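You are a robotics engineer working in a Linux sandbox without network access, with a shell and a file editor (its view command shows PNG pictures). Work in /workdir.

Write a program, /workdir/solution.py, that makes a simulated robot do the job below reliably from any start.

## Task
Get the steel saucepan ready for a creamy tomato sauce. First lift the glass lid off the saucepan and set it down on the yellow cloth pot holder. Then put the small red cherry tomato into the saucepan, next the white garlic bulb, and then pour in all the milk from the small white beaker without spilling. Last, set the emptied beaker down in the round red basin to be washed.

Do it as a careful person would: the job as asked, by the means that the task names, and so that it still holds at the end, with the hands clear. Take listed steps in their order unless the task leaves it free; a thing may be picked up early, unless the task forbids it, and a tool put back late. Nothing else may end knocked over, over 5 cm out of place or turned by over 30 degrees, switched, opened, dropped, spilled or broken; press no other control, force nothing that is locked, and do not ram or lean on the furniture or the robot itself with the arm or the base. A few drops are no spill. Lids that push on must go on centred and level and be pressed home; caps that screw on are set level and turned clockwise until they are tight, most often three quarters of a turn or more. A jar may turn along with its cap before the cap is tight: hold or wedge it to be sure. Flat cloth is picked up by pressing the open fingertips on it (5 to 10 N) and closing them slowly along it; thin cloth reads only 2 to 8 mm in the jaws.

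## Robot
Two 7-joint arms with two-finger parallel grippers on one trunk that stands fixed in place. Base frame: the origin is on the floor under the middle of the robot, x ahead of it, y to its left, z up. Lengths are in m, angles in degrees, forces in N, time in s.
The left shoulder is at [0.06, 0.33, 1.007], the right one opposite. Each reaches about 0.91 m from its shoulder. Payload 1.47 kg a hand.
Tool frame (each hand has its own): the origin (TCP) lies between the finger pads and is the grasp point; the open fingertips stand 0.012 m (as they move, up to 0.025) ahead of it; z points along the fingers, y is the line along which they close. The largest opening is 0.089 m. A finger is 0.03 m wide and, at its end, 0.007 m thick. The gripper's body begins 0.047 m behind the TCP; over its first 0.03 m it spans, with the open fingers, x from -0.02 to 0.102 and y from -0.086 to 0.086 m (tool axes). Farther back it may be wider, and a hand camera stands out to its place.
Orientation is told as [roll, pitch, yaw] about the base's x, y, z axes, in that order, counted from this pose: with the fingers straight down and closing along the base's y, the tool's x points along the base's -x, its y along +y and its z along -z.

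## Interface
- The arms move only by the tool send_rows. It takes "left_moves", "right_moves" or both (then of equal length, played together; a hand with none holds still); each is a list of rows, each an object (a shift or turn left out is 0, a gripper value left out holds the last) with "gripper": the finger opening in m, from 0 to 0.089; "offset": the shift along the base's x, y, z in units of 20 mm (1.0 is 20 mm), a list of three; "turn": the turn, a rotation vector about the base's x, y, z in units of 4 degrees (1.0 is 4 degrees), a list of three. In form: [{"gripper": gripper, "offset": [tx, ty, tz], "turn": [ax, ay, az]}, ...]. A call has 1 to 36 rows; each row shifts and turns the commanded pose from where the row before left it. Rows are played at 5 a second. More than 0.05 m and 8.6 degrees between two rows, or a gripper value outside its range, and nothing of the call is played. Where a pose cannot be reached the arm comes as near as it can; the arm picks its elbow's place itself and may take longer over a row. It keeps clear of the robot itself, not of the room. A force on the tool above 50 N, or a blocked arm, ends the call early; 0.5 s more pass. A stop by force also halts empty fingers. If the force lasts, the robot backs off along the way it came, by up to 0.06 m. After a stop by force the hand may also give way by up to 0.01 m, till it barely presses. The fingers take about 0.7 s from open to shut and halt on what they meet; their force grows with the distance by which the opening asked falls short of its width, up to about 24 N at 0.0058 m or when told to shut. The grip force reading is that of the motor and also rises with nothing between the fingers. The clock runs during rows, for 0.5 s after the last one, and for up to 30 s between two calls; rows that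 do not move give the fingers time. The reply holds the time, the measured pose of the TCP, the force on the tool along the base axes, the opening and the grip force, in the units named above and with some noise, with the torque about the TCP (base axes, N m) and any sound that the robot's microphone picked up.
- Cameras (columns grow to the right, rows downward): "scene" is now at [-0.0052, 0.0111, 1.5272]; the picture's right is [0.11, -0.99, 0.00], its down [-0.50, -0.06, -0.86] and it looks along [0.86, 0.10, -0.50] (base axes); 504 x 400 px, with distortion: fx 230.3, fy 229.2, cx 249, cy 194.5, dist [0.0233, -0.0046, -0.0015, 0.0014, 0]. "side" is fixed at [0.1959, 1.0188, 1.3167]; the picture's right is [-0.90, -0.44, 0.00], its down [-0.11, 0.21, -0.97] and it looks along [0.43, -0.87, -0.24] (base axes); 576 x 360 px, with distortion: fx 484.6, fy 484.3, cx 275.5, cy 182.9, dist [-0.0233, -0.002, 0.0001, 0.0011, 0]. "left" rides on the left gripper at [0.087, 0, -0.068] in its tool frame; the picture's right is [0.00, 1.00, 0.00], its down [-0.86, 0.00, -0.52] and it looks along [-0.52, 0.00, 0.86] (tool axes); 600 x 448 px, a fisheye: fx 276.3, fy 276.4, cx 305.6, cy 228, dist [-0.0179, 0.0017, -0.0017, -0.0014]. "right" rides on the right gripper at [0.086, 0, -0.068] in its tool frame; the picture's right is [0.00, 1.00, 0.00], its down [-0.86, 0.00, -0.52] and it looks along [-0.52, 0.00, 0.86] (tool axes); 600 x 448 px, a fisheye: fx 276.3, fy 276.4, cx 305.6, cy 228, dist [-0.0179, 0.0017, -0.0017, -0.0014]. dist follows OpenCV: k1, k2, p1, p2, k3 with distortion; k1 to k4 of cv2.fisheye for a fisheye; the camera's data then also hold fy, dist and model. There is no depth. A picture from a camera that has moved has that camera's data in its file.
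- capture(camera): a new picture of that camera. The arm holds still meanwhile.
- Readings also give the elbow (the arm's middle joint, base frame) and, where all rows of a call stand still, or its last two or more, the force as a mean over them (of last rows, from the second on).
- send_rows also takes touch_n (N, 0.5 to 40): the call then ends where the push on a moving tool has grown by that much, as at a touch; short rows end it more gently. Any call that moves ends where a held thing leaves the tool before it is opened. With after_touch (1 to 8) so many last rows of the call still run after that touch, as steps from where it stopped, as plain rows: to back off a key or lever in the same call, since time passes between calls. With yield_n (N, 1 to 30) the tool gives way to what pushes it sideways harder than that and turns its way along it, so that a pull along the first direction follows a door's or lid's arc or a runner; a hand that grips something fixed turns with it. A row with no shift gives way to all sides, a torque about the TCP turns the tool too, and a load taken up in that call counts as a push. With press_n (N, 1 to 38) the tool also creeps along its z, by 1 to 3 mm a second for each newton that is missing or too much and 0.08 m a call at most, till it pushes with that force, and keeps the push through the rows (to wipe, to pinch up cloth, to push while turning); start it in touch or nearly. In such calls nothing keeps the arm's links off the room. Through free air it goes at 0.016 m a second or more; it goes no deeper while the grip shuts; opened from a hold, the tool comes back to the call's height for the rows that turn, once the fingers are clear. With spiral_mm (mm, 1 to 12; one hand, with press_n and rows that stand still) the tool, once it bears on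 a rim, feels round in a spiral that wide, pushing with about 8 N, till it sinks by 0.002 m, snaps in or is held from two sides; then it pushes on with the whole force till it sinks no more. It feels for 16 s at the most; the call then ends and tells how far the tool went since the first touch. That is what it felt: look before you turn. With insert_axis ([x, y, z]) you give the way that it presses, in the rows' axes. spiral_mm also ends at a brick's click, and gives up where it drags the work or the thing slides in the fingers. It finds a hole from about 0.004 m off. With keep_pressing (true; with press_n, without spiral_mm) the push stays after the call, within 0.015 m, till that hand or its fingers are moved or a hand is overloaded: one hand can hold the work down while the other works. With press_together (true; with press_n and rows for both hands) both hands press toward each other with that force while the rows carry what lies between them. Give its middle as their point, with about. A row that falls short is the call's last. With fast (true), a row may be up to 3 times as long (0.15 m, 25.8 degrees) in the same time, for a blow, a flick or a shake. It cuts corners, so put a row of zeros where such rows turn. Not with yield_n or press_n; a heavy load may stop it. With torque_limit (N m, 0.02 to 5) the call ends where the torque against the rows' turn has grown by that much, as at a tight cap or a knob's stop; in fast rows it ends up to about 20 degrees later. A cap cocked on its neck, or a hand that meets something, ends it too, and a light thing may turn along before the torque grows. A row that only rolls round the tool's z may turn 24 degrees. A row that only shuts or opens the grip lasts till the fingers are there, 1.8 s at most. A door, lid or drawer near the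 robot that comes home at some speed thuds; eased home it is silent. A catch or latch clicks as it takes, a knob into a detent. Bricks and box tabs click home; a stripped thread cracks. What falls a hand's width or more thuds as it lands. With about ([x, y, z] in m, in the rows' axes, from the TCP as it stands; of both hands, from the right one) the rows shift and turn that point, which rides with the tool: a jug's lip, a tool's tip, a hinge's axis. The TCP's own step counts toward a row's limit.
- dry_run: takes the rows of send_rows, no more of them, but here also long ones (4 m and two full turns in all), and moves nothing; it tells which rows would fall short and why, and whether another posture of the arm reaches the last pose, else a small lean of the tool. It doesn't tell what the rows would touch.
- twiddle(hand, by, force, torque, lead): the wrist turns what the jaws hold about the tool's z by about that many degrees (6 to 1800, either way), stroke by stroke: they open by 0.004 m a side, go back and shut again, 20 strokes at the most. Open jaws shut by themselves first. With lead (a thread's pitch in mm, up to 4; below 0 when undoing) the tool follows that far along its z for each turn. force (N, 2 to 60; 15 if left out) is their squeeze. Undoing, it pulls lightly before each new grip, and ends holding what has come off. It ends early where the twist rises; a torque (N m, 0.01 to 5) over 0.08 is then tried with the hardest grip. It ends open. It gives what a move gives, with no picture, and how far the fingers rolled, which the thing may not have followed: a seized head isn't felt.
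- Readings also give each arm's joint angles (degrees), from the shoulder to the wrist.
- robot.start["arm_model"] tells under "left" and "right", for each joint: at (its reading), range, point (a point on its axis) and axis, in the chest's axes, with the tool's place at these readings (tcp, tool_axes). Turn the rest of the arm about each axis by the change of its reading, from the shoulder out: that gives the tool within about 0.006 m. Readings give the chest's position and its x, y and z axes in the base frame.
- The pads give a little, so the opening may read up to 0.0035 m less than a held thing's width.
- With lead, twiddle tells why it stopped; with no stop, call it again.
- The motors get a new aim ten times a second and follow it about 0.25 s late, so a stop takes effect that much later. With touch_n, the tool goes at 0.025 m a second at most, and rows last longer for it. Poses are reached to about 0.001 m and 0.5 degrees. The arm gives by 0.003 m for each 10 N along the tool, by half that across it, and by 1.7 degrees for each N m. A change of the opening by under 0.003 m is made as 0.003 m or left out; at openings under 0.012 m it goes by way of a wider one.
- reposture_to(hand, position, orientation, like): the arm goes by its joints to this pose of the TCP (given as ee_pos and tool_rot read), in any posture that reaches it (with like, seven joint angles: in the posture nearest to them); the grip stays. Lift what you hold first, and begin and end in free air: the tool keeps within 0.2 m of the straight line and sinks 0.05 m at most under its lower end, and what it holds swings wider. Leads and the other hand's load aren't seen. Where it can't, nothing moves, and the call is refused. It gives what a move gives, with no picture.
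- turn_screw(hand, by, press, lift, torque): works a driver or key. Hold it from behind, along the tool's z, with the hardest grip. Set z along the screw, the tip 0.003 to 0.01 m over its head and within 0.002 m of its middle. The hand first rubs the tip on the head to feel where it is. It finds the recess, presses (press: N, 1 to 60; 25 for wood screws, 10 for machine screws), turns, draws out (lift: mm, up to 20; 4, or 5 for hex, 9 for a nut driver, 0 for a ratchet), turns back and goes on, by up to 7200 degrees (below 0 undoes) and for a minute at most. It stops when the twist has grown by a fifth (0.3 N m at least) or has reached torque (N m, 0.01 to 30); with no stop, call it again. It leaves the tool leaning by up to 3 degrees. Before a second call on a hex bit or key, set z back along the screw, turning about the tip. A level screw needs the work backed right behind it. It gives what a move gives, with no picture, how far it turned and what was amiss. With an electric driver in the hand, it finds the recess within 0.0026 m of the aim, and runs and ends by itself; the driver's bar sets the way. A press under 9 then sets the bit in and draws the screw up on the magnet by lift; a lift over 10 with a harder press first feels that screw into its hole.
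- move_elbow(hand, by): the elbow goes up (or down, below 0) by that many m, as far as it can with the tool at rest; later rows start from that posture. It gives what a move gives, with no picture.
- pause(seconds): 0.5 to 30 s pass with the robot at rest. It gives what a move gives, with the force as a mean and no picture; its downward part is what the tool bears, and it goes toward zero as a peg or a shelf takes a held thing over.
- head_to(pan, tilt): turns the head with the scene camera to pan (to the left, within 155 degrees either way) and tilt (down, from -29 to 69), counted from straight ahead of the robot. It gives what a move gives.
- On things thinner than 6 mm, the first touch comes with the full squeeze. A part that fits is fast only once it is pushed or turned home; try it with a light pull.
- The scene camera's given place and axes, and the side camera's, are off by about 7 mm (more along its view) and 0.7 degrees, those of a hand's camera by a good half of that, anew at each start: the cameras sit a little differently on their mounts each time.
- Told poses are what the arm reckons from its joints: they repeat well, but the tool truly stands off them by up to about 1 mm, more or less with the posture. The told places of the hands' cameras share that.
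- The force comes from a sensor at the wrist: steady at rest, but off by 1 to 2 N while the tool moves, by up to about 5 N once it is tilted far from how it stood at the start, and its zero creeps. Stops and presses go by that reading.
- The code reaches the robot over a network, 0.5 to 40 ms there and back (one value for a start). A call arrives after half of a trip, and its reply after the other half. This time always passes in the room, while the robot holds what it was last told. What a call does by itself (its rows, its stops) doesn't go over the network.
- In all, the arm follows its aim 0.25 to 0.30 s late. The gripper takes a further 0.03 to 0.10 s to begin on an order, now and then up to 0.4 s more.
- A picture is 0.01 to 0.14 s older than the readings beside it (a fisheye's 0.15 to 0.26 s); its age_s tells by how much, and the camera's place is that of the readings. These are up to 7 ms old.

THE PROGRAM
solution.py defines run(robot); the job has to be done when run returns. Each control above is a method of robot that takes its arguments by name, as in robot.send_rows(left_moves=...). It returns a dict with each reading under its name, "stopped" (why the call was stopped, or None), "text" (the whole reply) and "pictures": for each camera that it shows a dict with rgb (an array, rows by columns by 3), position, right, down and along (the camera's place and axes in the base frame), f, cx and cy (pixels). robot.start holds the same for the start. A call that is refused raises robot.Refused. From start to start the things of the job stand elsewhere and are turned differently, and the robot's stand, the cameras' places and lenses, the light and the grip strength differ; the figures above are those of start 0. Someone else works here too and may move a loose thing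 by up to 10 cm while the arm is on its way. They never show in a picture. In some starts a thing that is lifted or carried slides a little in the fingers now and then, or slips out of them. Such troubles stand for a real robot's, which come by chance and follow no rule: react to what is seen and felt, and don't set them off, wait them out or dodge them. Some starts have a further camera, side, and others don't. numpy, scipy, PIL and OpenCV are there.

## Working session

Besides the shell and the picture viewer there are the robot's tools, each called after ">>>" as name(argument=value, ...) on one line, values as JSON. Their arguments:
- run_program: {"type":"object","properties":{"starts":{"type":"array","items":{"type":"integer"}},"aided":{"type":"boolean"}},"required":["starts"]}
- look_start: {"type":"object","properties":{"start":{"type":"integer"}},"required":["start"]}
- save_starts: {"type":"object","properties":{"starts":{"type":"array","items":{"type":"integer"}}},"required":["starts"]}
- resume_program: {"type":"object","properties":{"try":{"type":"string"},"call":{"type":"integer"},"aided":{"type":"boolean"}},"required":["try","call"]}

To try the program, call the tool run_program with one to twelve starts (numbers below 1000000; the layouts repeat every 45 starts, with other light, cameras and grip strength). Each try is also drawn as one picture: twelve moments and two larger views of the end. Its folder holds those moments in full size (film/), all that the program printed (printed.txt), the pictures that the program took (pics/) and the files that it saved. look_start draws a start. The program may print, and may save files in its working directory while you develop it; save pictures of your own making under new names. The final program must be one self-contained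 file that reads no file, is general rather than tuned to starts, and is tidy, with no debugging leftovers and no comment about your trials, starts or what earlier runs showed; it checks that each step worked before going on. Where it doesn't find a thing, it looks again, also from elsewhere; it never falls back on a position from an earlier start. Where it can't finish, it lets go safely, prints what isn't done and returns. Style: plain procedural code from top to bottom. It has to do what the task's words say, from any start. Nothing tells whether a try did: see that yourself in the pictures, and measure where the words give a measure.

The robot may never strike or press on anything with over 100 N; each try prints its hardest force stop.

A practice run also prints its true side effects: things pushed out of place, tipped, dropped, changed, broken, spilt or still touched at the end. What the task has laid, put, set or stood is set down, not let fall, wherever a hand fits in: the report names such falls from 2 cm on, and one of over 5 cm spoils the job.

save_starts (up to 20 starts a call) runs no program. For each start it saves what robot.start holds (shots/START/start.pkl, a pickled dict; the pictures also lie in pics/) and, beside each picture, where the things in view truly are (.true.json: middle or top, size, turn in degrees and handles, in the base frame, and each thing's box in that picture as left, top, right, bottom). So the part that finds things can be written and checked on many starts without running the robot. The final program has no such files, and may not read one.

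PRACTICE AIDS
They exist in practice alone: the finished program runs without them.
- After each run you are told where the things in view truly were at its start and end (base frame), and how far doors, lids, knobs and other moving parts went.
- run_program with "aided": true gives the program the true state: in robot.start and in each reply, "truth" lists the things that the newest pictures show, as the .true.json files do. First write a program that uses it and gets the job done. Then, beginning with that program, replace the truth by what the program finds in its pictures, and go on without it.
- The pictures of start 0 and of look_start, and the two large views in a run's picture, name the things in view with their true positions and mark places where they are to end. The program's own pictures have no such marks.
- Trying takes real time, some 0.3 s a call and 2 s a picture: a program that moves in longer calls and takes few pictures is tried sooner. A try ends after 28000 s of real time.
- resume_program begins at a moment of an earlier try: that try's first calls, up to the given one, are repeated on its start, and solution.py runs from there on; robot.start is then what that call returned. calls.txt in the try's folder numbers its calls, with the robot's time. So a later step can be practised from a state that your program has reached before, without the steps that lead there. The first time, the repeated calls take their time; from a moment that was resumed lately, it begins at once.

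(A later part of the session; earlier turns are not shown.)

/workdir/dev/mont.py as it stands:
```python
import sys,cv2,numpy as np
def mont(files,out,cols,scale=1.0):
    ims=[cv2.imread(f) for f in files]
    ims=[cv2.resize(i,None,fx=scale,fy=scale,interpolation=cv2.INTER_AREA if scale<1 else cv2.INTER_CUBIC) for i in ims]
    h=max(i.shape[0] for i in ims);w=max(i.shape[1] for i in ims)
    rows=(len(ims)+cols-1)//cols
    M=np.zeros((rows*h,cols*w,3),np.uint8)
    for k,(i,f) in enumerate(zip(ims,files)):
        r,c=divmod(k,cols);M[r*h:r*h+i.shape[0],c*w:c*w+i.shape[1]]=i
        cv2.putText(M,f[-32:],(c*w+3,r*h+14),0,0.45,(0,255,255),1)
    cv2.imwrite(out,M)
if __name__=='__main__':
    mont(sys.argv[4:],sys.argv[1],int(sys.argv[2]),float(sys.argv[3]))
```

```bash
cd /workdir && ls runs/008_start0 runs/008_start0/pics | head -120 && cat runs/008_start0/log.txt | cut -c1-260 | head -160; cat shots/0/pics/*scene.true.json | head -120
```

```text
runs/008_start0:
calls.txt
film
film.png
log.txt
pics
printed.txt
solution.py
truths.json

runs/008_start0/pics:
000_left.json
000_left.png
000_right.json
000_right.png
000_scene.json
000_scene.png
000_side.json
000_side.png
006_scene.json
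006_scene.png
012_right.json
012_right.png
014_right.json
014_right.png
025_right.json
025_right.png
033_right.json
033_right.png
037_right.json
037_right.png
040_right.json
040_right.png
052_right.json
052_right.png
060_right.json
060_right.png
068_left.json
068_left.png
070_left.json
070_left.png
082_left.json
082_left.png
088_left.json
088_left.png
092_left.json
092_left.png
094_left.json
094_left.png
105_left.json
105_left.png
111_left.json
111_left.png
116_left.json
116_left.png
118_left.json
118_left.png
129_left.json
129_left.png
132_side.json
132_side.png
133_left.json
133_left.png
135_side.json
135_side.png
136_left.json
136_left.png
138_side.json
138_side.png
139_left.json
139_left.png
142_side.json
142_side.png
143_left.json
143_left.png
145_side.json
145_side.png
146_left.json
146_left.png
148_side.json
148_side.png
149_left.json
149_left.png
151_side.json
151_side.png
152_left.json
152_left.png
154_side.json
154_side.png
155_left.json
155_left.png
158_side.json
158_side.png
159_left.json
159_left.png
163_left.json
163_left.png
166_left.json
166_left.png
172_left.json
172_left.png
178_scene.json
178_scene.png
1 repost l 0 {} t 3.5 [0.204, 0.6385, 1.1773] [0.4, 19.9, -114.7] w 0.0887 0.0 F [-0.4, -0.1, 0.7] [-0.03, -0.05, -0.03] q [-64, -40, -1, 123, 0, 77, 1]  
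2 repost r 0 {} t 5.1 [0.3992, -0.3436, 1.2254] [7.0, 1.4, -80.5] w 0.0887 0.0 F [0.0, 0.2, -0.2] [-0.03, 0.0, -0.01] q [24, -26, -18, 99, -6, 99, -94]  
3 repost r 0 {} t 6.8 [0.3433, -0.5161, 1.2048] [8.7, 10.9, -161.5] w 0.0887 0.2 F [0.2, 0.2, -0.2] [-0.03, 0.03, -0.01] q [-19, -33, -10, 111, -4, 88, -46]  
4 repost r 0 {} t 8.5 [0.2033, -0.6385, 1.1769] [0.1, 19.9, 114.7] w 0.0887 0.0 F [0.4, -0.1, -0.2] [0.01, 0.05, -0.02] q [-66, -40, 1, 123, 0, 77, 0]  
5 capture scene
6 repost r 0 {} t 12.3 [0.4998, -0.5711, 1.1992] [-0.1, 29.9, 151.2] w 0.0887 0.0 F [0.3, -0.1, -0.8] [0.0, -0.01, 0.01] q [-28, -16, 0, 107, 0, 59, 0]  
7 repost r 0 {} t 13.7 [0.7091, -0.2419, 1.1785] [-0.1, 39.7, -172.3] w 0.0887 0.0 F [0.2, 0.0, -0.2] [0.02, 0.0, 0.02] q [7, 7, 0, 91, 0, 42, 0]  
8 repost r 0 {} t 15.3 [0.6215, 0.2139, 1.1141] [0.4, 50.0, -135.7] w 0.0887 0.0 F [-0.4, -0.6, 0.5] [0.03, 0.0, 0.02] q [44, 30, 0, 76, -1, 24, 1]  
9 send_r r 4 {} t 16.9 [0.6217, 0.2133, 1.1146] [0.4, 50.0, -135.8] w 0.0747 0.1 F [0.1, -0.5, 0.5] [0.01, 0.06, 0.05] q [44, 30, 1, 76, -1, 24, 1]  
10 capture right
11 send_r r 5 {} t 18.5 [0.6468, 0.2381, 1.0773] [-0.3, 50.2, -135.7] w 0.0747 0.0 F [-0.1, -0.4, 0.8] [-0.01, 0.05, 0.03] q [43, 40, 2, 66, -1, 24, 0]  
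12 capture right
13 send_r r 5 {'touch_n': 8} t 21.1 [0.674, 0.2642, 1.0441] [-0.2, 49.9, -136.2] w 0.0747 0.2 F [0.0, -0.5, 0.7] [0.0, 0.06, 0.05] q [44, 53, 1, 49, -1, 28, 1]  
14 pause r 0 {} t 22.7 [0.674, 0.2641, 1.0439] [-0.2, 49.9, -136.2] w 0.0747 0.1 F [0.1, -0.1, 0.6] [-0.03, 0.06, 0.03] q [44, 53, 1, 49, -1, 28, 1]  
15 send_r r 5 {} t 24.6 [0.6741, 0.2644, 1.0456] [-0.2, 49.9, -136.2] w 0.0455 0.1 F [-0.1, -0.7, 2.9] [0.02, -0.02, 0.05] q [44, 53, 1, 49, -1, 28, 1]  
16 send_r r 4 {} t 26.2 [0.6738, 0.2644, 1.0468] [-0.1, 50.1, -136.1] w 0.0405 23.6 F [-0.1, -0.6, 4.0] [-0.05, -0.13, 0.05] q [44, 53, 1, 49, -1, 28, 1]  
17 send_r r 5 {} t 27.8 [0.6743, 0.2645, 1.0781] [-0.1, 49.8, -136.1] w 0.0405 23.0 F [0.0, -0.4, -2.4] [-0.01, 0.07, 0.04] q [44, 54, 1, 41, -1, 35, 1]  
18 pause r 0 {} t 29.3 [0.6744, 0.2645, 1.0784] [-0.1, 49.8, -136.1] w 0.0405 23.5 F [0.2, -0.3, -2.6] [-0.01, 0.07, 0.04] q [44, 54, 1, 41, -1, 35, 1]  
19 send_r r 36 {} t 37.4 [0.7116, -0.2553, 1.079] [0.1, 49.8, -173.6] w 0.0405 23.4 F [0.4, -0.4, -3.2] [0.04, 0.03, 0.05] q [20, 7, -13, 115, 4, 9, -3]  
20 capture right
21 send_r r 11 {'touch_n': 5} t 42.3 [0.7113, -0.2563, 0.9788] [0.2, 50.2, -173.5] w 0.0405 23.7 F [0.2, -0.5, -3.0] [0.04, 0.05, 0.07] q [9, 15, -1, 122, 13, -7, -11]  
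22 send_r r 11 {'touch_n': 3} t 44.5 [0.7119, -0.2566, 0.9709] [0.1, 50.2, -173.5] w 0.0405 23.3 F [1.3, -0.4, 0.0] [0.05, 0.11, 0.07] q [8, 16, 0, 122, 13, -8, -11] stopped in row 9 (right hand): the force on the tool changed by as much as was asked; the comm
23 send_r r 5 {} t 46.7 [0.7108, -0.2558, 0.9707] [0.1, 50.1, -173.5] w 0.0655 0.0 F [0.4, -0.3, 0.1] [0.03, 0.04, 0.05] q [8, 16, 0, 122, 13, -8, -11]  
24 send_r r 5 {} t 48.2 [0.6731, -0.2607, 1.0023] [0.1, 50.1, -173.6] w 0.0655 0.2 F [0.5, 0.1, -0.4] [0.01, 0.0, 0.0] q [14, 6, -6, 129, 12, -6, -10]  
25 send_r r 5 {} t 49.8 [0.6732, -0.2597, 1.0735] [0.2, 50.1, -173.5] w 0.0655 0.0 F [0.5, -0.3, -0.1] [0.03, 0.03, 0.05] q [21, 0, -14, 124, -1, 6, 1]  
26 capture right
27 repost r 0 {} t 51.8 [0.6193, -0.2876, 1.0473] [0.1, 25.1, -175.8] w 0.0655 0.0 F [0.2, -0.3, -0.1] [0.04, 0.02, 0.03] q [19, -2, -15, 115, -1, 42, 1]  
28 repost r 0 {} t 53.3 [0.5201, -0.3088, 1.0598] [0.0, 0.1, -177.1] w 0.0655 0.1 F [-0.1, -0.2, -0.4] [0.03, 0.0, 0.01] q [3, -4, -1, 106, 0, 78, 0]  
29 send_r r 3 {} t 54.6 [0.5201, -0.3088, 1.0599] [0.0, 0.0, -177.1] w 0.0548 0.0 F [0.3, -0.1, -0.1] [0.02, 0.05, 0.01] q [3, -4, -1, 106, 0, 78, 0]  
30 capture right
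31 send_r r 8 {} t 56.8 [0.555, -0.3066, 0.9752] [0.0, -0.1, -177.6] w 0.0548 0.1 F [-0.1, 0.1, -0.1] [-0.01, 0.0, 0.02] q [3, 5, 0, 110, 0, 65, 0]  
32 capture right
33 send_r r 5 {'touch_n': 8} t 59.4 [0.5551, -0.3067, 0.9269] [0.0, 0.0, -177.6] w 0.0548 0.1 F [0.0, -0.1, -0.2] [0.01, 0.01, 0.02] q [3, 7, 0, 115, 0, 58, 0]  
34 pause r 0 {} t 61.0 [0.555, -0.3067, 0.927] [0.0, 0.0, -177.6] w 0.0548 0.2 F [-0.2, 0.3, -0.3] [-0.04, -0.02, 0.01] q [3, 7, 0, 115, 0, 58, 0]  
35 send_r r 4 {} t 62.8 [0.555, -0.3067, 0.9269] [0.0, 0.0, -177.3] w 0.0367 0.0 F [-0.2, 0.2, -0.5] [-0.02, -0.02, 0.01] q [3, 7, 0, 115, 0, 58, 0]  
36 send_r r 4 {} t 64.4 [0.555, -0.3067, 0.9269] [0.0, 0.0, -177.3] w 0.0225 23.9 F [0.0, 0.1, -0.5] [-0.01, 0.01, 0.01] q [3, 7, 0, 115, 0, 58, 0]  
37 send_r r 5 {} t 65.9 [0.5548, -0.3067, 0.9616] [0.0, 0.0, -177.3] w 0.022 23.6 F [0.2, -0.1, -0.4] [0.02, 0.04, 0.01] q [3, 5, 0, 112, 0, 63, 0]  
38 pause r 0 {} t 67.5 [0.5547, -0.3067, 0.9615] [0.0, 0.0, -177.3] w 0.022 24.0 F [-0.3, 0.4, -0.6] [-0.05, -0.04, 0.01] q [3, 5, 0, 112, 0, 63, 0]  
39 send_r r 8 {} t 70.8 [0.5554, -0.3075, 1.0457] [0.0, 0.0, -177.3] w 0.022 23.8 F [0.0, -0.1, -0.6] [0.01, 0.0, 0.01] q [3, 3, 0, 100, 0, 77, 0]  
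40 send_r r 24 {} t 76.1 [0.5995, -0.0077, 1.0462] [3.5, 6.2, -119.1] w 0.0215 23.5 F [0.2, -0.2, -0.2] [0.03, 0.03, 0.02] q [20, 26, 15, 72, -7, 76, -26]  
41 capture right
42 send_r r 11 {'touch_n': 5} t 81.3 [0.5984, -0.0081, 0.9376] [3.5, 6.2, -119.2] w 0.0215 24.4 F [-0.2, -0.3, -0.4] [0.04, -0.02, 0.02] q [19, 27, 15, 88, -8, 58, -25]  
43 send_r r 11 {'touch_n': 3} t 83.8 [0.5983, -0.0079, 0.9276] [3.5, 6.2, -119.2] w 0.0215 23.9 F [0.3, -0.1, 0.6] [0.02, 0.03, 0.03] q [19, 28, 15, 89, -8, 57, -25] stopped in row 10 (right hand): the force on the tool changed by as much as was asked; the com
44 send_r r 5 {} t 85.5 [0.5982, -0.008, 0.9276] [3.5, 6.2, -118.9] w 0.0465 0.1 F [-0.1, -0.6, 0.1] [0.09, -0.01, 0.03] q [19, 28, 15, 89, -8, 57, -25]  
45 send_r r 5 {} t 87.1 [0.5929, -0.0107, 0.977] [3.5, 6.2, -118.9] w 0.0465 0.1 F [-0.3, -0.1, -0.1] [0.02, -0.05, 0.01] q [19, 24, 15, 86, -7, 64, -26]  
46 send_r r 5 {} t 88.7 [0.5926, -0.011, 1.0601] [3.5, 6.2, -118.9] w 0.0465 0.0 F [0.2, -0.1, -0.3] [0.02, 0.01, 0.02] q [20, 24, 16, 72, -7, 77, -26]  
47 capture right
48 repost r 0 {} t 91.2 [0.5273, -0.4646, 1.1596] [7.6, 11.6, 179.6] w 0.0465 0.1 F [0.1, -0.2, -0.4] [0.03, 0.0, 0.02] q [-20, -8, 6, 97, -4, 77, -13]  
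49 repost r 0 {} t 93.6 [0.2049, -0.6382, 1.1769] [0.0, 19.9, 115.1] w 0.0465 0.0 F [0.5, 0.0, -0.7] [-0.03, 0.05, 0.0] q [-66, -40, 1, 123, 0, 77, 0]  
50 repost l 0 {} t 96.1 [0.5175, 0.4662, 1.1647] [0.0, 10.0, -163.2] w 0.0887 0.2 F [-0.7, 0.2, -0.2] [-0.02, -0.13, -0.01] q [-17, -6, 0, 94, 0, 82, 0]  
51 repost l 0 {} t 97.8 [0.5706, 0.0099, 1.0597] [0.1, -0.2, 148.2] w 0.0887 0.0 F [-0.1, 0.1, -0.1] [-0.01, -0.02, 0.01] q [31, 28, 1, 65, 0, 88, 0]  
52 send_r l 5 {} t 100.7 [0.5723, 0.012, 1.0601] [0.1, -0.3, 148.1] w 0.0548 0.1 F [-0.2, -0.2, 0.0] [0.02, -0.04, 0.0] q [31, 28, 1, 64, 0, 88, 0]  
53 capture left
54 send_r l 8 {} t 102.9 [0.6018, -0.0069, 0.976] [-0.2, 0.0, 148.1] w 0.0548 0.1 F [0.1, 0.1, 0.1] [-0.02, 0.0, 0.01] q [31, 35, 1, 67, -1, 78, 0]  
55 capture left
56 send_r l 5 {'touch_n': 8} t 105.5 [0.6018, -0.0077, 0.9259] [0.1, 0.3, 148.1] w 0.0548 0.1 F [0.0, -0.2, -0.1] [0.03, -0.01, 0.0] q [31, 35, 2, 74, -1, 70, 0]  
57 pause l 0 {} t 107.1 [0.6017, -0.0077, 0.9261] [0.1, 0.4, 148.1] w 0.0548 0.0 F [0.0, -0.1, 0.0] [0.01, -0.01, 0.0] q [31, 35, 2, 74, -1, 70, 0]  
58 send_r l 4 {} t 108.6 [0.6017, -0.0077, 0.9261] [0.2, 0.4, 148.1] w 0.0367 0.0 F [-0.1, -0.1, -0.2] [0.01, -0.03, 0.0] q [31, 35, 2, 74, -1, 70, 0]  
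59 send_r l 4 {} t 110.2 [0.6018, -0.0077, 0.9264] [0.1, 0.4, 148.1] w 0.0227 23.7 F [0.0, 0.2, 0.6] [0.03, -0.04, 0.0] q [31, 35, 2, 74, -1, 70, 0]  
60 send_r l 5 {} t 111.8 [0.6019, -0.0076, 0.9607] [0.2, 0.4, 148.1] w 0.0225 23.8 F [0.0, 0.0, -0.3] [0.0, -0.01, 0.0] q [31, 35, 2, 70, -1, 75, 0]  
61 pause l 0 {} t 113.3 [0.6019, -0.0076, 0.9606] [0.2, 0.4, 148.1] w 0.0225 23.7 F [-0.2, 0.0, -0.4] [0.0, -0.03, 0.0] q [31, 35, 2, 70, -1, 75, 0]  
62 send_r l 8 {} t 117.2 [0.6018, -0.0075, 1.0455] [0.2, 0.3, 148.1] w 0.0225 24.0 F [-0.1, 0.0, -0.4] [0.0, -0.04, 0.0] q [31, 38, 2, 51, -1, 91, 0]  
63 send_r l 24 {} t 122.6 [0.7046, 0.2683, 1.0457] [-0.1, 20.9, 174.8] w 0.0225 24.1 F [-1.8, 0.1, -0.6] [-0.02, -0.29, 0.01] q [12, 18, -8, 89, 3, 53, -2]  
64 capture left
65 send_r l 11 {'touch_n': 5} t 127.6 [0.7057, 0.2675, 0.94] [-0.1, 20.9, 174.2] w 0.0225 24.0 F [-1.6, 0.3, -0.3] [-0.04, -0.24, 0.0] q [12, 22, -7, 100, 4, 37, -3]  
66 send_r l 11 {'touch_n': 3} t 129.7 [0.706, 0.2673, 0.9334] [-0.1, 20.9, 174.2] w 0.0225 23.7 F [-1.9, 0.3, 0.3] [-0.06, -0.27, -0.01] q [12, 23, -7, 100, 4, 36, -3] stopped in row 8 (left hand): the force on the tool changed by as much as was asked; the com
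67 send_r l 3 {} t 131.1 [0.706, 0.2673, 0.9334] [-0.1, 20.9, 174.2] w 0.0315 0.0 F [-1.9, 0.3, -0.4] [-0.05, -0.29, 0.0] q [12, 23, -7, 100, 4, 36, -3]  
68 send_r l 7 {} t 133.1 [0.7055, 0.2677, 1.0608] [-0.1, 20.9, 174.2] w 0.0315 0.0 F [-1.7, 0.3, -0.3] [-0.05, -0.27, -0.01] q [12, 18, -7, 86, 3, 55, -2]  
69 capture left
70 repost l 0 {} t 135.6 [0.5158, -0.1595, 1.0592] [0.1, 14.2, 132.8] w 0.0315 0.1 F [-0.9, 0.3, -0.5] [-0.05, -0.15, 0.02] q [47, 28, 0, 68, 0, 70, 0]  
71 send_r l 7 {} t 139.3 [0.5148, -0.1608, 1.0596] [0.1, 14.2, 132.8] w 0.0815 0.2 F [-0.9, 0.1, -0.6] [-0.03, -0.15, 0.02] q [47, 28, 0, 68, 0, 70, 0]  
72 capture left
73 send_r l 8 {} t 141.6 [0.5393, -0.1857, 0.9815] [-0.2, 13.8, 132.7] w 0.0815 0.1 F [-1.1, 0.3, -0.6] [-0.05, -0.18, 0.02] q [47, 38, 0, 66, 0, 63, 0]  
74 capture left
75 send_r l 5 {'touch_n': 8} t 144.2 [0.5471, -0.1946, 0.9336] [0.1, 14.1, 132.8] w 0.0815 0.0 F [-0.5, 0.3, -0.6] [-0.06, -0.1, 0.0] q [47, 41, 1, 68, 0, 57, 0]  
76 pause l 0 {} t 145.7 [0.5471, -0.1945, 0.9339] [0.1, 14.1, 132.8] w 0.0815 0.0 F [-0.7, 0.0, -0.5] [0.0, -0.13, 0.01] q [47, 41, 1, 68, 0, 57, 0]  
77 send_r l 4 {} t 147.5 [0.5471, -0.1946, 0.9338] [0.1, 14.1, 132.8] w 0.0607 0.1 F [-0.7, 0.1, -0.6] [-0.02, -0.13, 0.01] q [47, 41, 1, 68, 0, 57, 0]  
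78 send_r l 4 {} t 149.1 [0.5471, -0.1945, 0.934] [0.1, 14.1, 132.8] w 0.0575 23.6 F [-0.8, 0.0, -0.5] [-0.02, -0.12, 0.01] q [47, 41, 1, 68, 0, 57, 0]  
79 send_r l 5 {} t 150.6 [0.5474, -0.1951, 0.968] [0.1, 14.1, 132.8] w 0.0575 23.4 F [-1.0, 0.3, -1.1] [-0.06, -0.17, 0.02] q [46, 41, 1, 63, 0, 62, 0]  
80 pause l 0 {} t 152.1 [0.5474, -0.1951, 0.9681] [0.1, 14.1, 132.8] w 0.0575 23.3 F [-0.8, 0.1, -1.0] [-0.03, -0.13, 0.02] q [46, 41, 1, 63, 0, 62, 0]  
81 send_r l 8 {} t 156.0 [0.547, -0.1946, 1.053] [0.1, 14.1, 132.8] w 0.0575 23.7 F [-0.8, 0.0, -1.0] [-0.02, -0.14, 0.03] q [47, 45, 1, 42, -1, 79, 0]  
82 send_r l 36 {} t 163.8 [0.6654, 0.2715, 1.0536] [-0.2, -0.1, 174.8] w 0.0575 23.8 F [-0.1, -0.1, -0.6] [0.02, -0.02, 0.0] q [16, 30, -16, 64, 8, 88, -4]  
83 capture left
84 send_r l 11 {'touch_n': 5} t 168.8 [0.6655, 0.2717, 0.948] [0.3, -0.1, 174.2] w 0.0575 23.9 F [0.0, -0.3, -0.6] [0.04, -0.02, 0.01] q [16, 29, -15, 82, 8, 70, -5]  
85 send_r l 11 {'touch_n': 3} t 170.8 [0.6655, 0.2714, 0.9413] [0.3, 0.0, 174.2] w 0.0575 23.8 F [0.1, 0.0, 0.3] [0.0, -0.04, 0.01] q [16, 29, -14, 83, 8, 69, -5] stopped in row 7 (left hand): the force on the tool changed by as much as was asked; the commande
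86 send_r l 3 {} t 172.2 [0.6655, 0.2714, 0.9413] [0.3, 0.0, 174.2] w 0.0665 0.0 F [-0.1, 0.0, 0.0] [0.01, -0.03, 0.01] q [16, 29, -14, 83, 8, 69, -5]  
87 send_r l 7 {} t 174.2 [0.6654, 0.2718, 1.0596] [0.4, 0.0, 174.2] w 0.0665 0.1 F [-0.2, -0.1, -0.2] [0.02, -0.05, 0.01] q [14, 30, -14, 62, 7, 89, -4]  
88 capture left
89 repost l 0 {} t 188.8 [0.63, 0.1945, 1.0691] [2.8, 28.6, 168.3] w 0.0665 0.0 F [-1.9, 0.8, -0.7] [-0.12, -0.31, -0.01] q [23, 0, -10, 111, 4, 40, -2]  
90 repost l 0 {} t 190.6 [0.4793, 0.1333, 1.0602] [0.2, 58.0, 155.0] w 0.0665 0.0 F [-2.5, 1.0, -0.5] [-0.11, -0.26, -0.01] q [25, -30, -1, 160, -3, -8, 2]  
91 send_r l 4 {} t 192.3 [0.4791, 0.1328, 1.06] [0.2, 58.0, 155.0] w 0.0887 0.0 F [-2.6, 0.9, -0.6] [-0.11, -0.27, 0.02] q [25, -29, -1, 160, -3, -8, 2]  
92 capture left
93 send_r l 8 {} t 194.5 [0.5112, 0.118, 0.9819] [0.2, 58.0, 155.0] w 0.0887 0.1 F [-2.7, 0.7, -0.6] [-0.09, -0.29, 0.05] q [23, -8, 2, 158, -1, -28, 1]  
94 capture left
95 send_r l 5 {'touch_n': 8} t 197.2 [0.5499, 0.1005, 0.955] [0.2, 58.0, 155.0] w 0.0887 0.1 F [-2.7, 1.0, -0.6] [-0.11, -0.29, 0.03] q [23, 4, 2, 150, 0, -32, 0]  
96 pause l 0 {} t 198.7 [0.5499, 0.1005, 0.9549] [0.2, 58.0, 155.0] w 0.0887 0.1 F [-2.7, 1.1, -0.7] [-0.12, -0.3, 0.02] q [23, 4, 2, 150, 0, -32, 0]  
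97 send_r l 4 {} t 200.5 [0.5499, 0.1005, 0.955] [0.2, 58.0, 155.0] w 0.074 0.1 F [-2.8, 1.0, -0.5] [-0.1, -0.28, 0.03] q [23, 4, 2, 150, 0, -32, 0]  
98 send_r l 4 {} t 202.0 [0.5498, 0.1004, 0.9552] [-0.1, 57.9, 154.7] w 0.0727 24.0 F [-2.8, 1.1, -0.7] [-0.15, -0.31, 0.03] q [23, 4, 2, 150, 0, -32, 0]  
99 send_r l 5 {} t 203.6 [0.5496, 0.1005, 0.9901] [-0.2, 57.8, 154.7] w 0.0727 23.7 F [-2.9, 1.2, -2.4] [-0.12, -0.3, 0.01] q [23, -2, 2, 150, 0, -25, 0]  
100 pause l 0 {} t 205.1 [0.5496, 0.1004, 0.9899] [-0.2, 57.8, 154.7] w 0.0727 24.0 F [-2.7, 1.0, -2.4] [-0.1, -0.29, 0.02] q [23, -2, 2, 150, 0, -25, 0]  
101 send_r l 8 {} t 207.6 [0.5499, 0.1001, 1.0718] [-0.2, 57.9, 154.6] w 0.0727 23.6 F [-2.8, 1.0, -2.4] [-0.11, -0.3, 0.01] q [25, -14, -1, 144, -3, -9, 3]  
102 send_r l 21 {} t 212.3 [0.6693, 0.3221, 1.0716] [-0.3, 57.9, -170.9] w 0.0727 23.8 F [-3.0, 0.7, -1.3] [-0.07, -0.19, -0.16] q [-86, -13, 84, 130, -4, -6, 19]  
103 capture left
104 pause l 0 {} t 213.9 [0.6692, 0.3223, 1.072] [-0.2, 57.9, -170.8] w 0.0727 23.6 F [-3.2, 0.8, -1.5] [-0.07, -0.23, -0.18] q [-86, -13, 84, 130, -4, -6, 19]  
105 send_r l 10 {} t 216.5 [0.6709, 0.3257, 1.068] [-30.7, 52.3, 152.4] w 0.0727 23.7 F [-2.9, 1.0, -1.5] [-0.1, -0.2, -0.2] q [-89, -13, 86, 130, -14, -7, 7]  
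106 capture side
107 capture left
108 send_r l 10 {} t 219.2 [0.6774, 0.3291, 1.075] [-46.3, 40.1, 131.1] w 0.0727 23.6 F [-3.3, 1.0, -1.4] [-0.09, -0.21, -0.22] q [-92, -11, 88, 128, -24, -5, -5]  
109 capture side
110 capture left
111 send_r l 10 {} t 221.8 [0.6831, 0.329, 1.0765] [-54.2, 25.1, 116.6] w 0.0727 24.1 F [-3.2, 0.9, -1.4] [-0.11, -0.21, -0.2] q [-98, -10, 93, 125, -33, -4, -17]  
112 capture side
113 capture left
114 send_r l 10 {} t 224.5 [0.6887, 0.3243, 1.0682] [-57.2, 9.5, 105.6] w 0.0727 23.9 F [-3.3, 0.9, -0.6] [-0.1, -0.2, -0.2] q [-108, -11, 101, 124, -39, -4, -29]  
115 capture side
116 capture left
117 send_r l 10 {} t 227.2 [0.6941, 0.3166, 1.0574] [-57.7, -7.0, 95.1] w 0.0727 22.8 F [-3.0, 0.7, 0.0] [-0.07, -0.19, -0.17] q [-114, -13, 107, 122, -46, -6, -40]  
118 capture side
119 capture left
120 send_r l 10 {} t 229.9 [0.6972, 0.305, 1.0502] [-54.9, -22.9, 83.8] w 0.0727 22.0 F [-3.3, 0.6, 0.2] [-0.07, -0.21, -0.17] q [-117, -14, 110, 120, -54, -6, -51]  
121 capture side
122 capture left
123 send_r l 10 {} t 232.6 [0.6998, 0.2965, 1.0556] [-47.9, -38.1, 70.0] w 0.0727 22.6 F [-3.1, 0.8, 0.2] [-0.08, -0.19, -0.18] q [-120, -13, 114, 118, -60, -3, -65]  
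124 capture side
125 capture left
126 send_r l 10 {} t 235.3 [0.6992, 0.2837, 1.067] [-33.4, -50.7, 50.1] w 0.0727 22.0 F [-2.9, 0.7, 0.2] [-0.07, -0.19, -0.18] q [-121, -10, 118, 117, -62, 2, -82]  
127 capture side
128 capture left
129 send_r l 15 {} t 239.0 [0.6991, 0.2836, 1.067] [-33.4, -50.8, 50.1] w 0.0727 22.4 F [-2.9, 0.8, -0.1] [-0.07, -0.22, -0.19] q [-121, -10, 118, 117, -62, 2, -82]  
130 capture side
131 capture left
132 send_r l 36 {} t 246.9 [0.6718, 0.3262, 1.0685] [-30.0, 52.1, 153.1] w 0.0727 22.6 F [-3.0, 0.6, 0.0] [-0.05, -0.22, -0.15] q [-89, -13, 87, 130, -8, -7, 1]  
133 send_r l 5 {} t 248.5 [0.67, 0.3217, 1.0713] [0.5, 58.0, -170.4] w 0.0727 23.1 F [-3.1, 0.9, 0.2] [-0.08, -0.2, -0.2] q [-86, -13, 86, 130, 3, -6, 13]  
134 pause l 0 {} t 250.0 [0.67, 0.322, 1.0712] [0.4, 58.0, -170.5] w 0.0727 22.9 F [-3.2, 1.0, 0.1] [-0.08, -0.22, -0.21] q [-86, -13, 86, 130, 3, -6, 13]  
135 capture left
136 send_r l 28 {} t 256.5 [0.8293, 0.0068, 1.075] [0.0, 58.2, 167.5] w 0.0727 21.9 F [-3.1, 1.2, -0.5] [-0.09, -0.27, -0.08] q [-140, -46, 154, 66, 9, 14, 11]  
137 capture left
138 send_r l 11 {'touch_n': 5} t 261.5 [0.8296, 0.0065, 0.9717] [0.0, 58.2, 167.5] w 0.0727 22.1 F [-2.9, 1.0, -0.5] [-0.07, -0.27, -0.06] q [-140, -52, 155, 73, 12, 2, 11]  
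139 send_r l 11 {'touch_n': 3} t 264.1 [0.8293, 0.0067, 0.9614] [-0.1, 57.9, 167.4] w 0.0727 22.6 F [-2.5, 0.8, 1.0] [-0.03, -0.16, -0.05] q [-140, -53, 155, 73, 12, 1, 11] stopped in row 11 (left hand): the force on the tool changed by as much as was asked; t
140 send_r l 4 {} t 266.3 [0.8292, 0.0069, 0.9619] [0.2, 57.8, 167.2] w 0.0885 0.1 F [-2.5, 0.8, 0.9] [-0.01, -0.14, -0.04] q [-140, -53, 157, 73, 12, 1, 10]  
141 send_r l 5 {} t 267.8 [0.7884, 0.0164, 0.9873] [0.2, 58.1, 167.3] w 0.0885 0.0 F [-2.7, 0.8, -0.1] [-0.06, -0.26, -0.04] q [-135, -42, 154, 88, 12, -3, 9]  
142 send_r l 5 {} t 269.7 [0.7883, 0.0162, 1.0606] [0.5, 57.6, 167.5] w 0.0885 0.1 F [-2.9, 0.9, -0.5] [-0.07, -0.3, -0.05] q [-133, -37, 151, 84, 12, 7, 9]  
143 capture left
144 repost l 0 {} t 271.4 [0.7696, 0.2426, 1.087] [-31.3, 44.6, 162.7] w 0.0885 0.0 F [-3.0, 0.6, 0.6] [-0.07, -0.22, -0.21] q [-116, -38, 112, 94, 10, 24, 5]  
145 repost l 0 {} t 272.9 [0.6386, 0.4528, 1.2] [-38.7, 41.3, -177.0] w 0.0885 0.0 F [-1.4, -0.1, 1.6] [-0.15, -0.03, -0.14] q [-98, -37, 75, 104, 4, 41, 5]  
146 repost l 0 {} t 274.4 [0.4156, 0.5933, 1.2528] [-23.9, 38.3, -143.3] w 0.0885 0.0 F [-0.9, 0.0, 1.9] [-0.18, -0.05, -0.08] q [-79, -38, 36, 113, 0, 59, 4]  
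147 repost l 0 {} t 276.1 [0.2037, 0.6384, 1.1764] [-0.1, 20.2, -115.2] w 0.0885 0.0 F [-0.6, -0.2, 0.8] [0.0, -0.08, -0.01] q [-64, -40, 0, 123, 0, 76, 0]  
148 capture scene
{"time_s": 0.0, "things": [{"name": "saucepan lid", "centre": [0.68, 0.27, 1.015], "size": [0.18, 0.18, 0.058], "yaw": 0.0, "tilt": 0, "foot_top_z": [0.986, 1.045], "handles": [[0.68, 0.27, 1.038]], "box": [178, 209, 226, 237]}, {"name": "yellow pot holder", "centre": [0.719, -0.255, 0.905], "corners": [[0.643, -0.168, 0.903], [0.611, -0.263, 0.903], [0.797, -0.332, 0.903], [0.83, -0.238, 0.903]], "top_z": 0.911, "own_corners": [[0.797, -0.332, 0.903], [0.797, -0.331, 0.909], [0.612, -0.259, 0.909], [0.611, -0.263, 0.903]], "lies_open": 0.58, "box": [316, 225, 350, 264]}, {"name": "cherry tomato", "centre": [0.555, -0.307, 0.914], "size": [0.03, 0.03, 0.027], "yaw": 55.0, "tilt": 0, "foot_top_z": [0.9, 0.927], "box": [358, 269, 369, 280]}, {"name": "saucepan", "centre": [0.68, 0.353, 0.949], "size": [0.344, 0.178, 0.097], "yaw": 90.0, "tilt": 0, "foot_top_z": [0.9, 0.997], "handles": [[0.68, 0.463, 0.985]], "box": [138, 212, 226, 255]}, {"name": "garlic bulb", "centre": [0.549, -0.197, 0.926], "size": [0.056, 0.056, 0.051], "yaw": -58.0, "tilt": 0, "foot_top_z": [0.9, 0.951], "box": [321, 265, 339, 282]}, {"name": "milk jug", "centre": [0.554, 0.098, 0.943], "size": [0.076, 0.076, 0.085], "yaw": -171.0, "tilt": 0, "foot_top_z": [0.9, 0.985], "box": [230, 242, 254, 274]}, {"name": "enamel basin", "centre": [0.834, 0.006, 0.936], "size": [0.26, 0.26, 0.072], "yaw": 91.0, "tilt": 0, "foot_top_z": [0.9, 0.972], "box": [242, 194, 302, 233]}, {"name": "microwave start button", "centre": [0.72, -0.141, 1.489], "handles": [[0.718, -0.141, 1.489]], "moves": "slides", "axis": [1.0, 0.0, 0.0], "now": -0.0, "shut_open":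 [0.0, 0.002], "box": [327, 76, 340, 82]}, {"name": "microwave stop button", "centre": [0.72, -0.097, 1.489], "handles": [[0.718, -0.097, 1.489]], "moves": "slides", "axis": [1.0, 0.0, 0.0], "now": -0.0, "shut_open": [0.0, 0.002], "box": [311, 76, 323, 82]}]}
```

```bash
cd /workdir && P=runs/008_start0/pics; python3 dev/mont.py /tmp/m1.png 3 1.0 $P/006_scene.png $P/012_right.png $P/014_right.png $P/025_right.png $P/033_right.png $P/037_right.png $P/040_right.png $P/052_right.png $P/060_right.png; python3 dev/mont.py /tmp/m2.png 3 1.0 $P/068_left.png $P/082_left.png $P/088_left.png $P/092_left.png $P/094_left.png $P/105_left.png $P/111_left.png $P/116_left.png $P/118_left.png;  python3 dev/mont.py /tmp/m3.png 3 1.0 $P/129_left.png $P/139_left.png $P/143_left.png $P/149_left.png $P/159_left.png $P/163_left.png $P/166_left.png $P/172_left.png $P/178_scene.png
```

```text
(no output)
```

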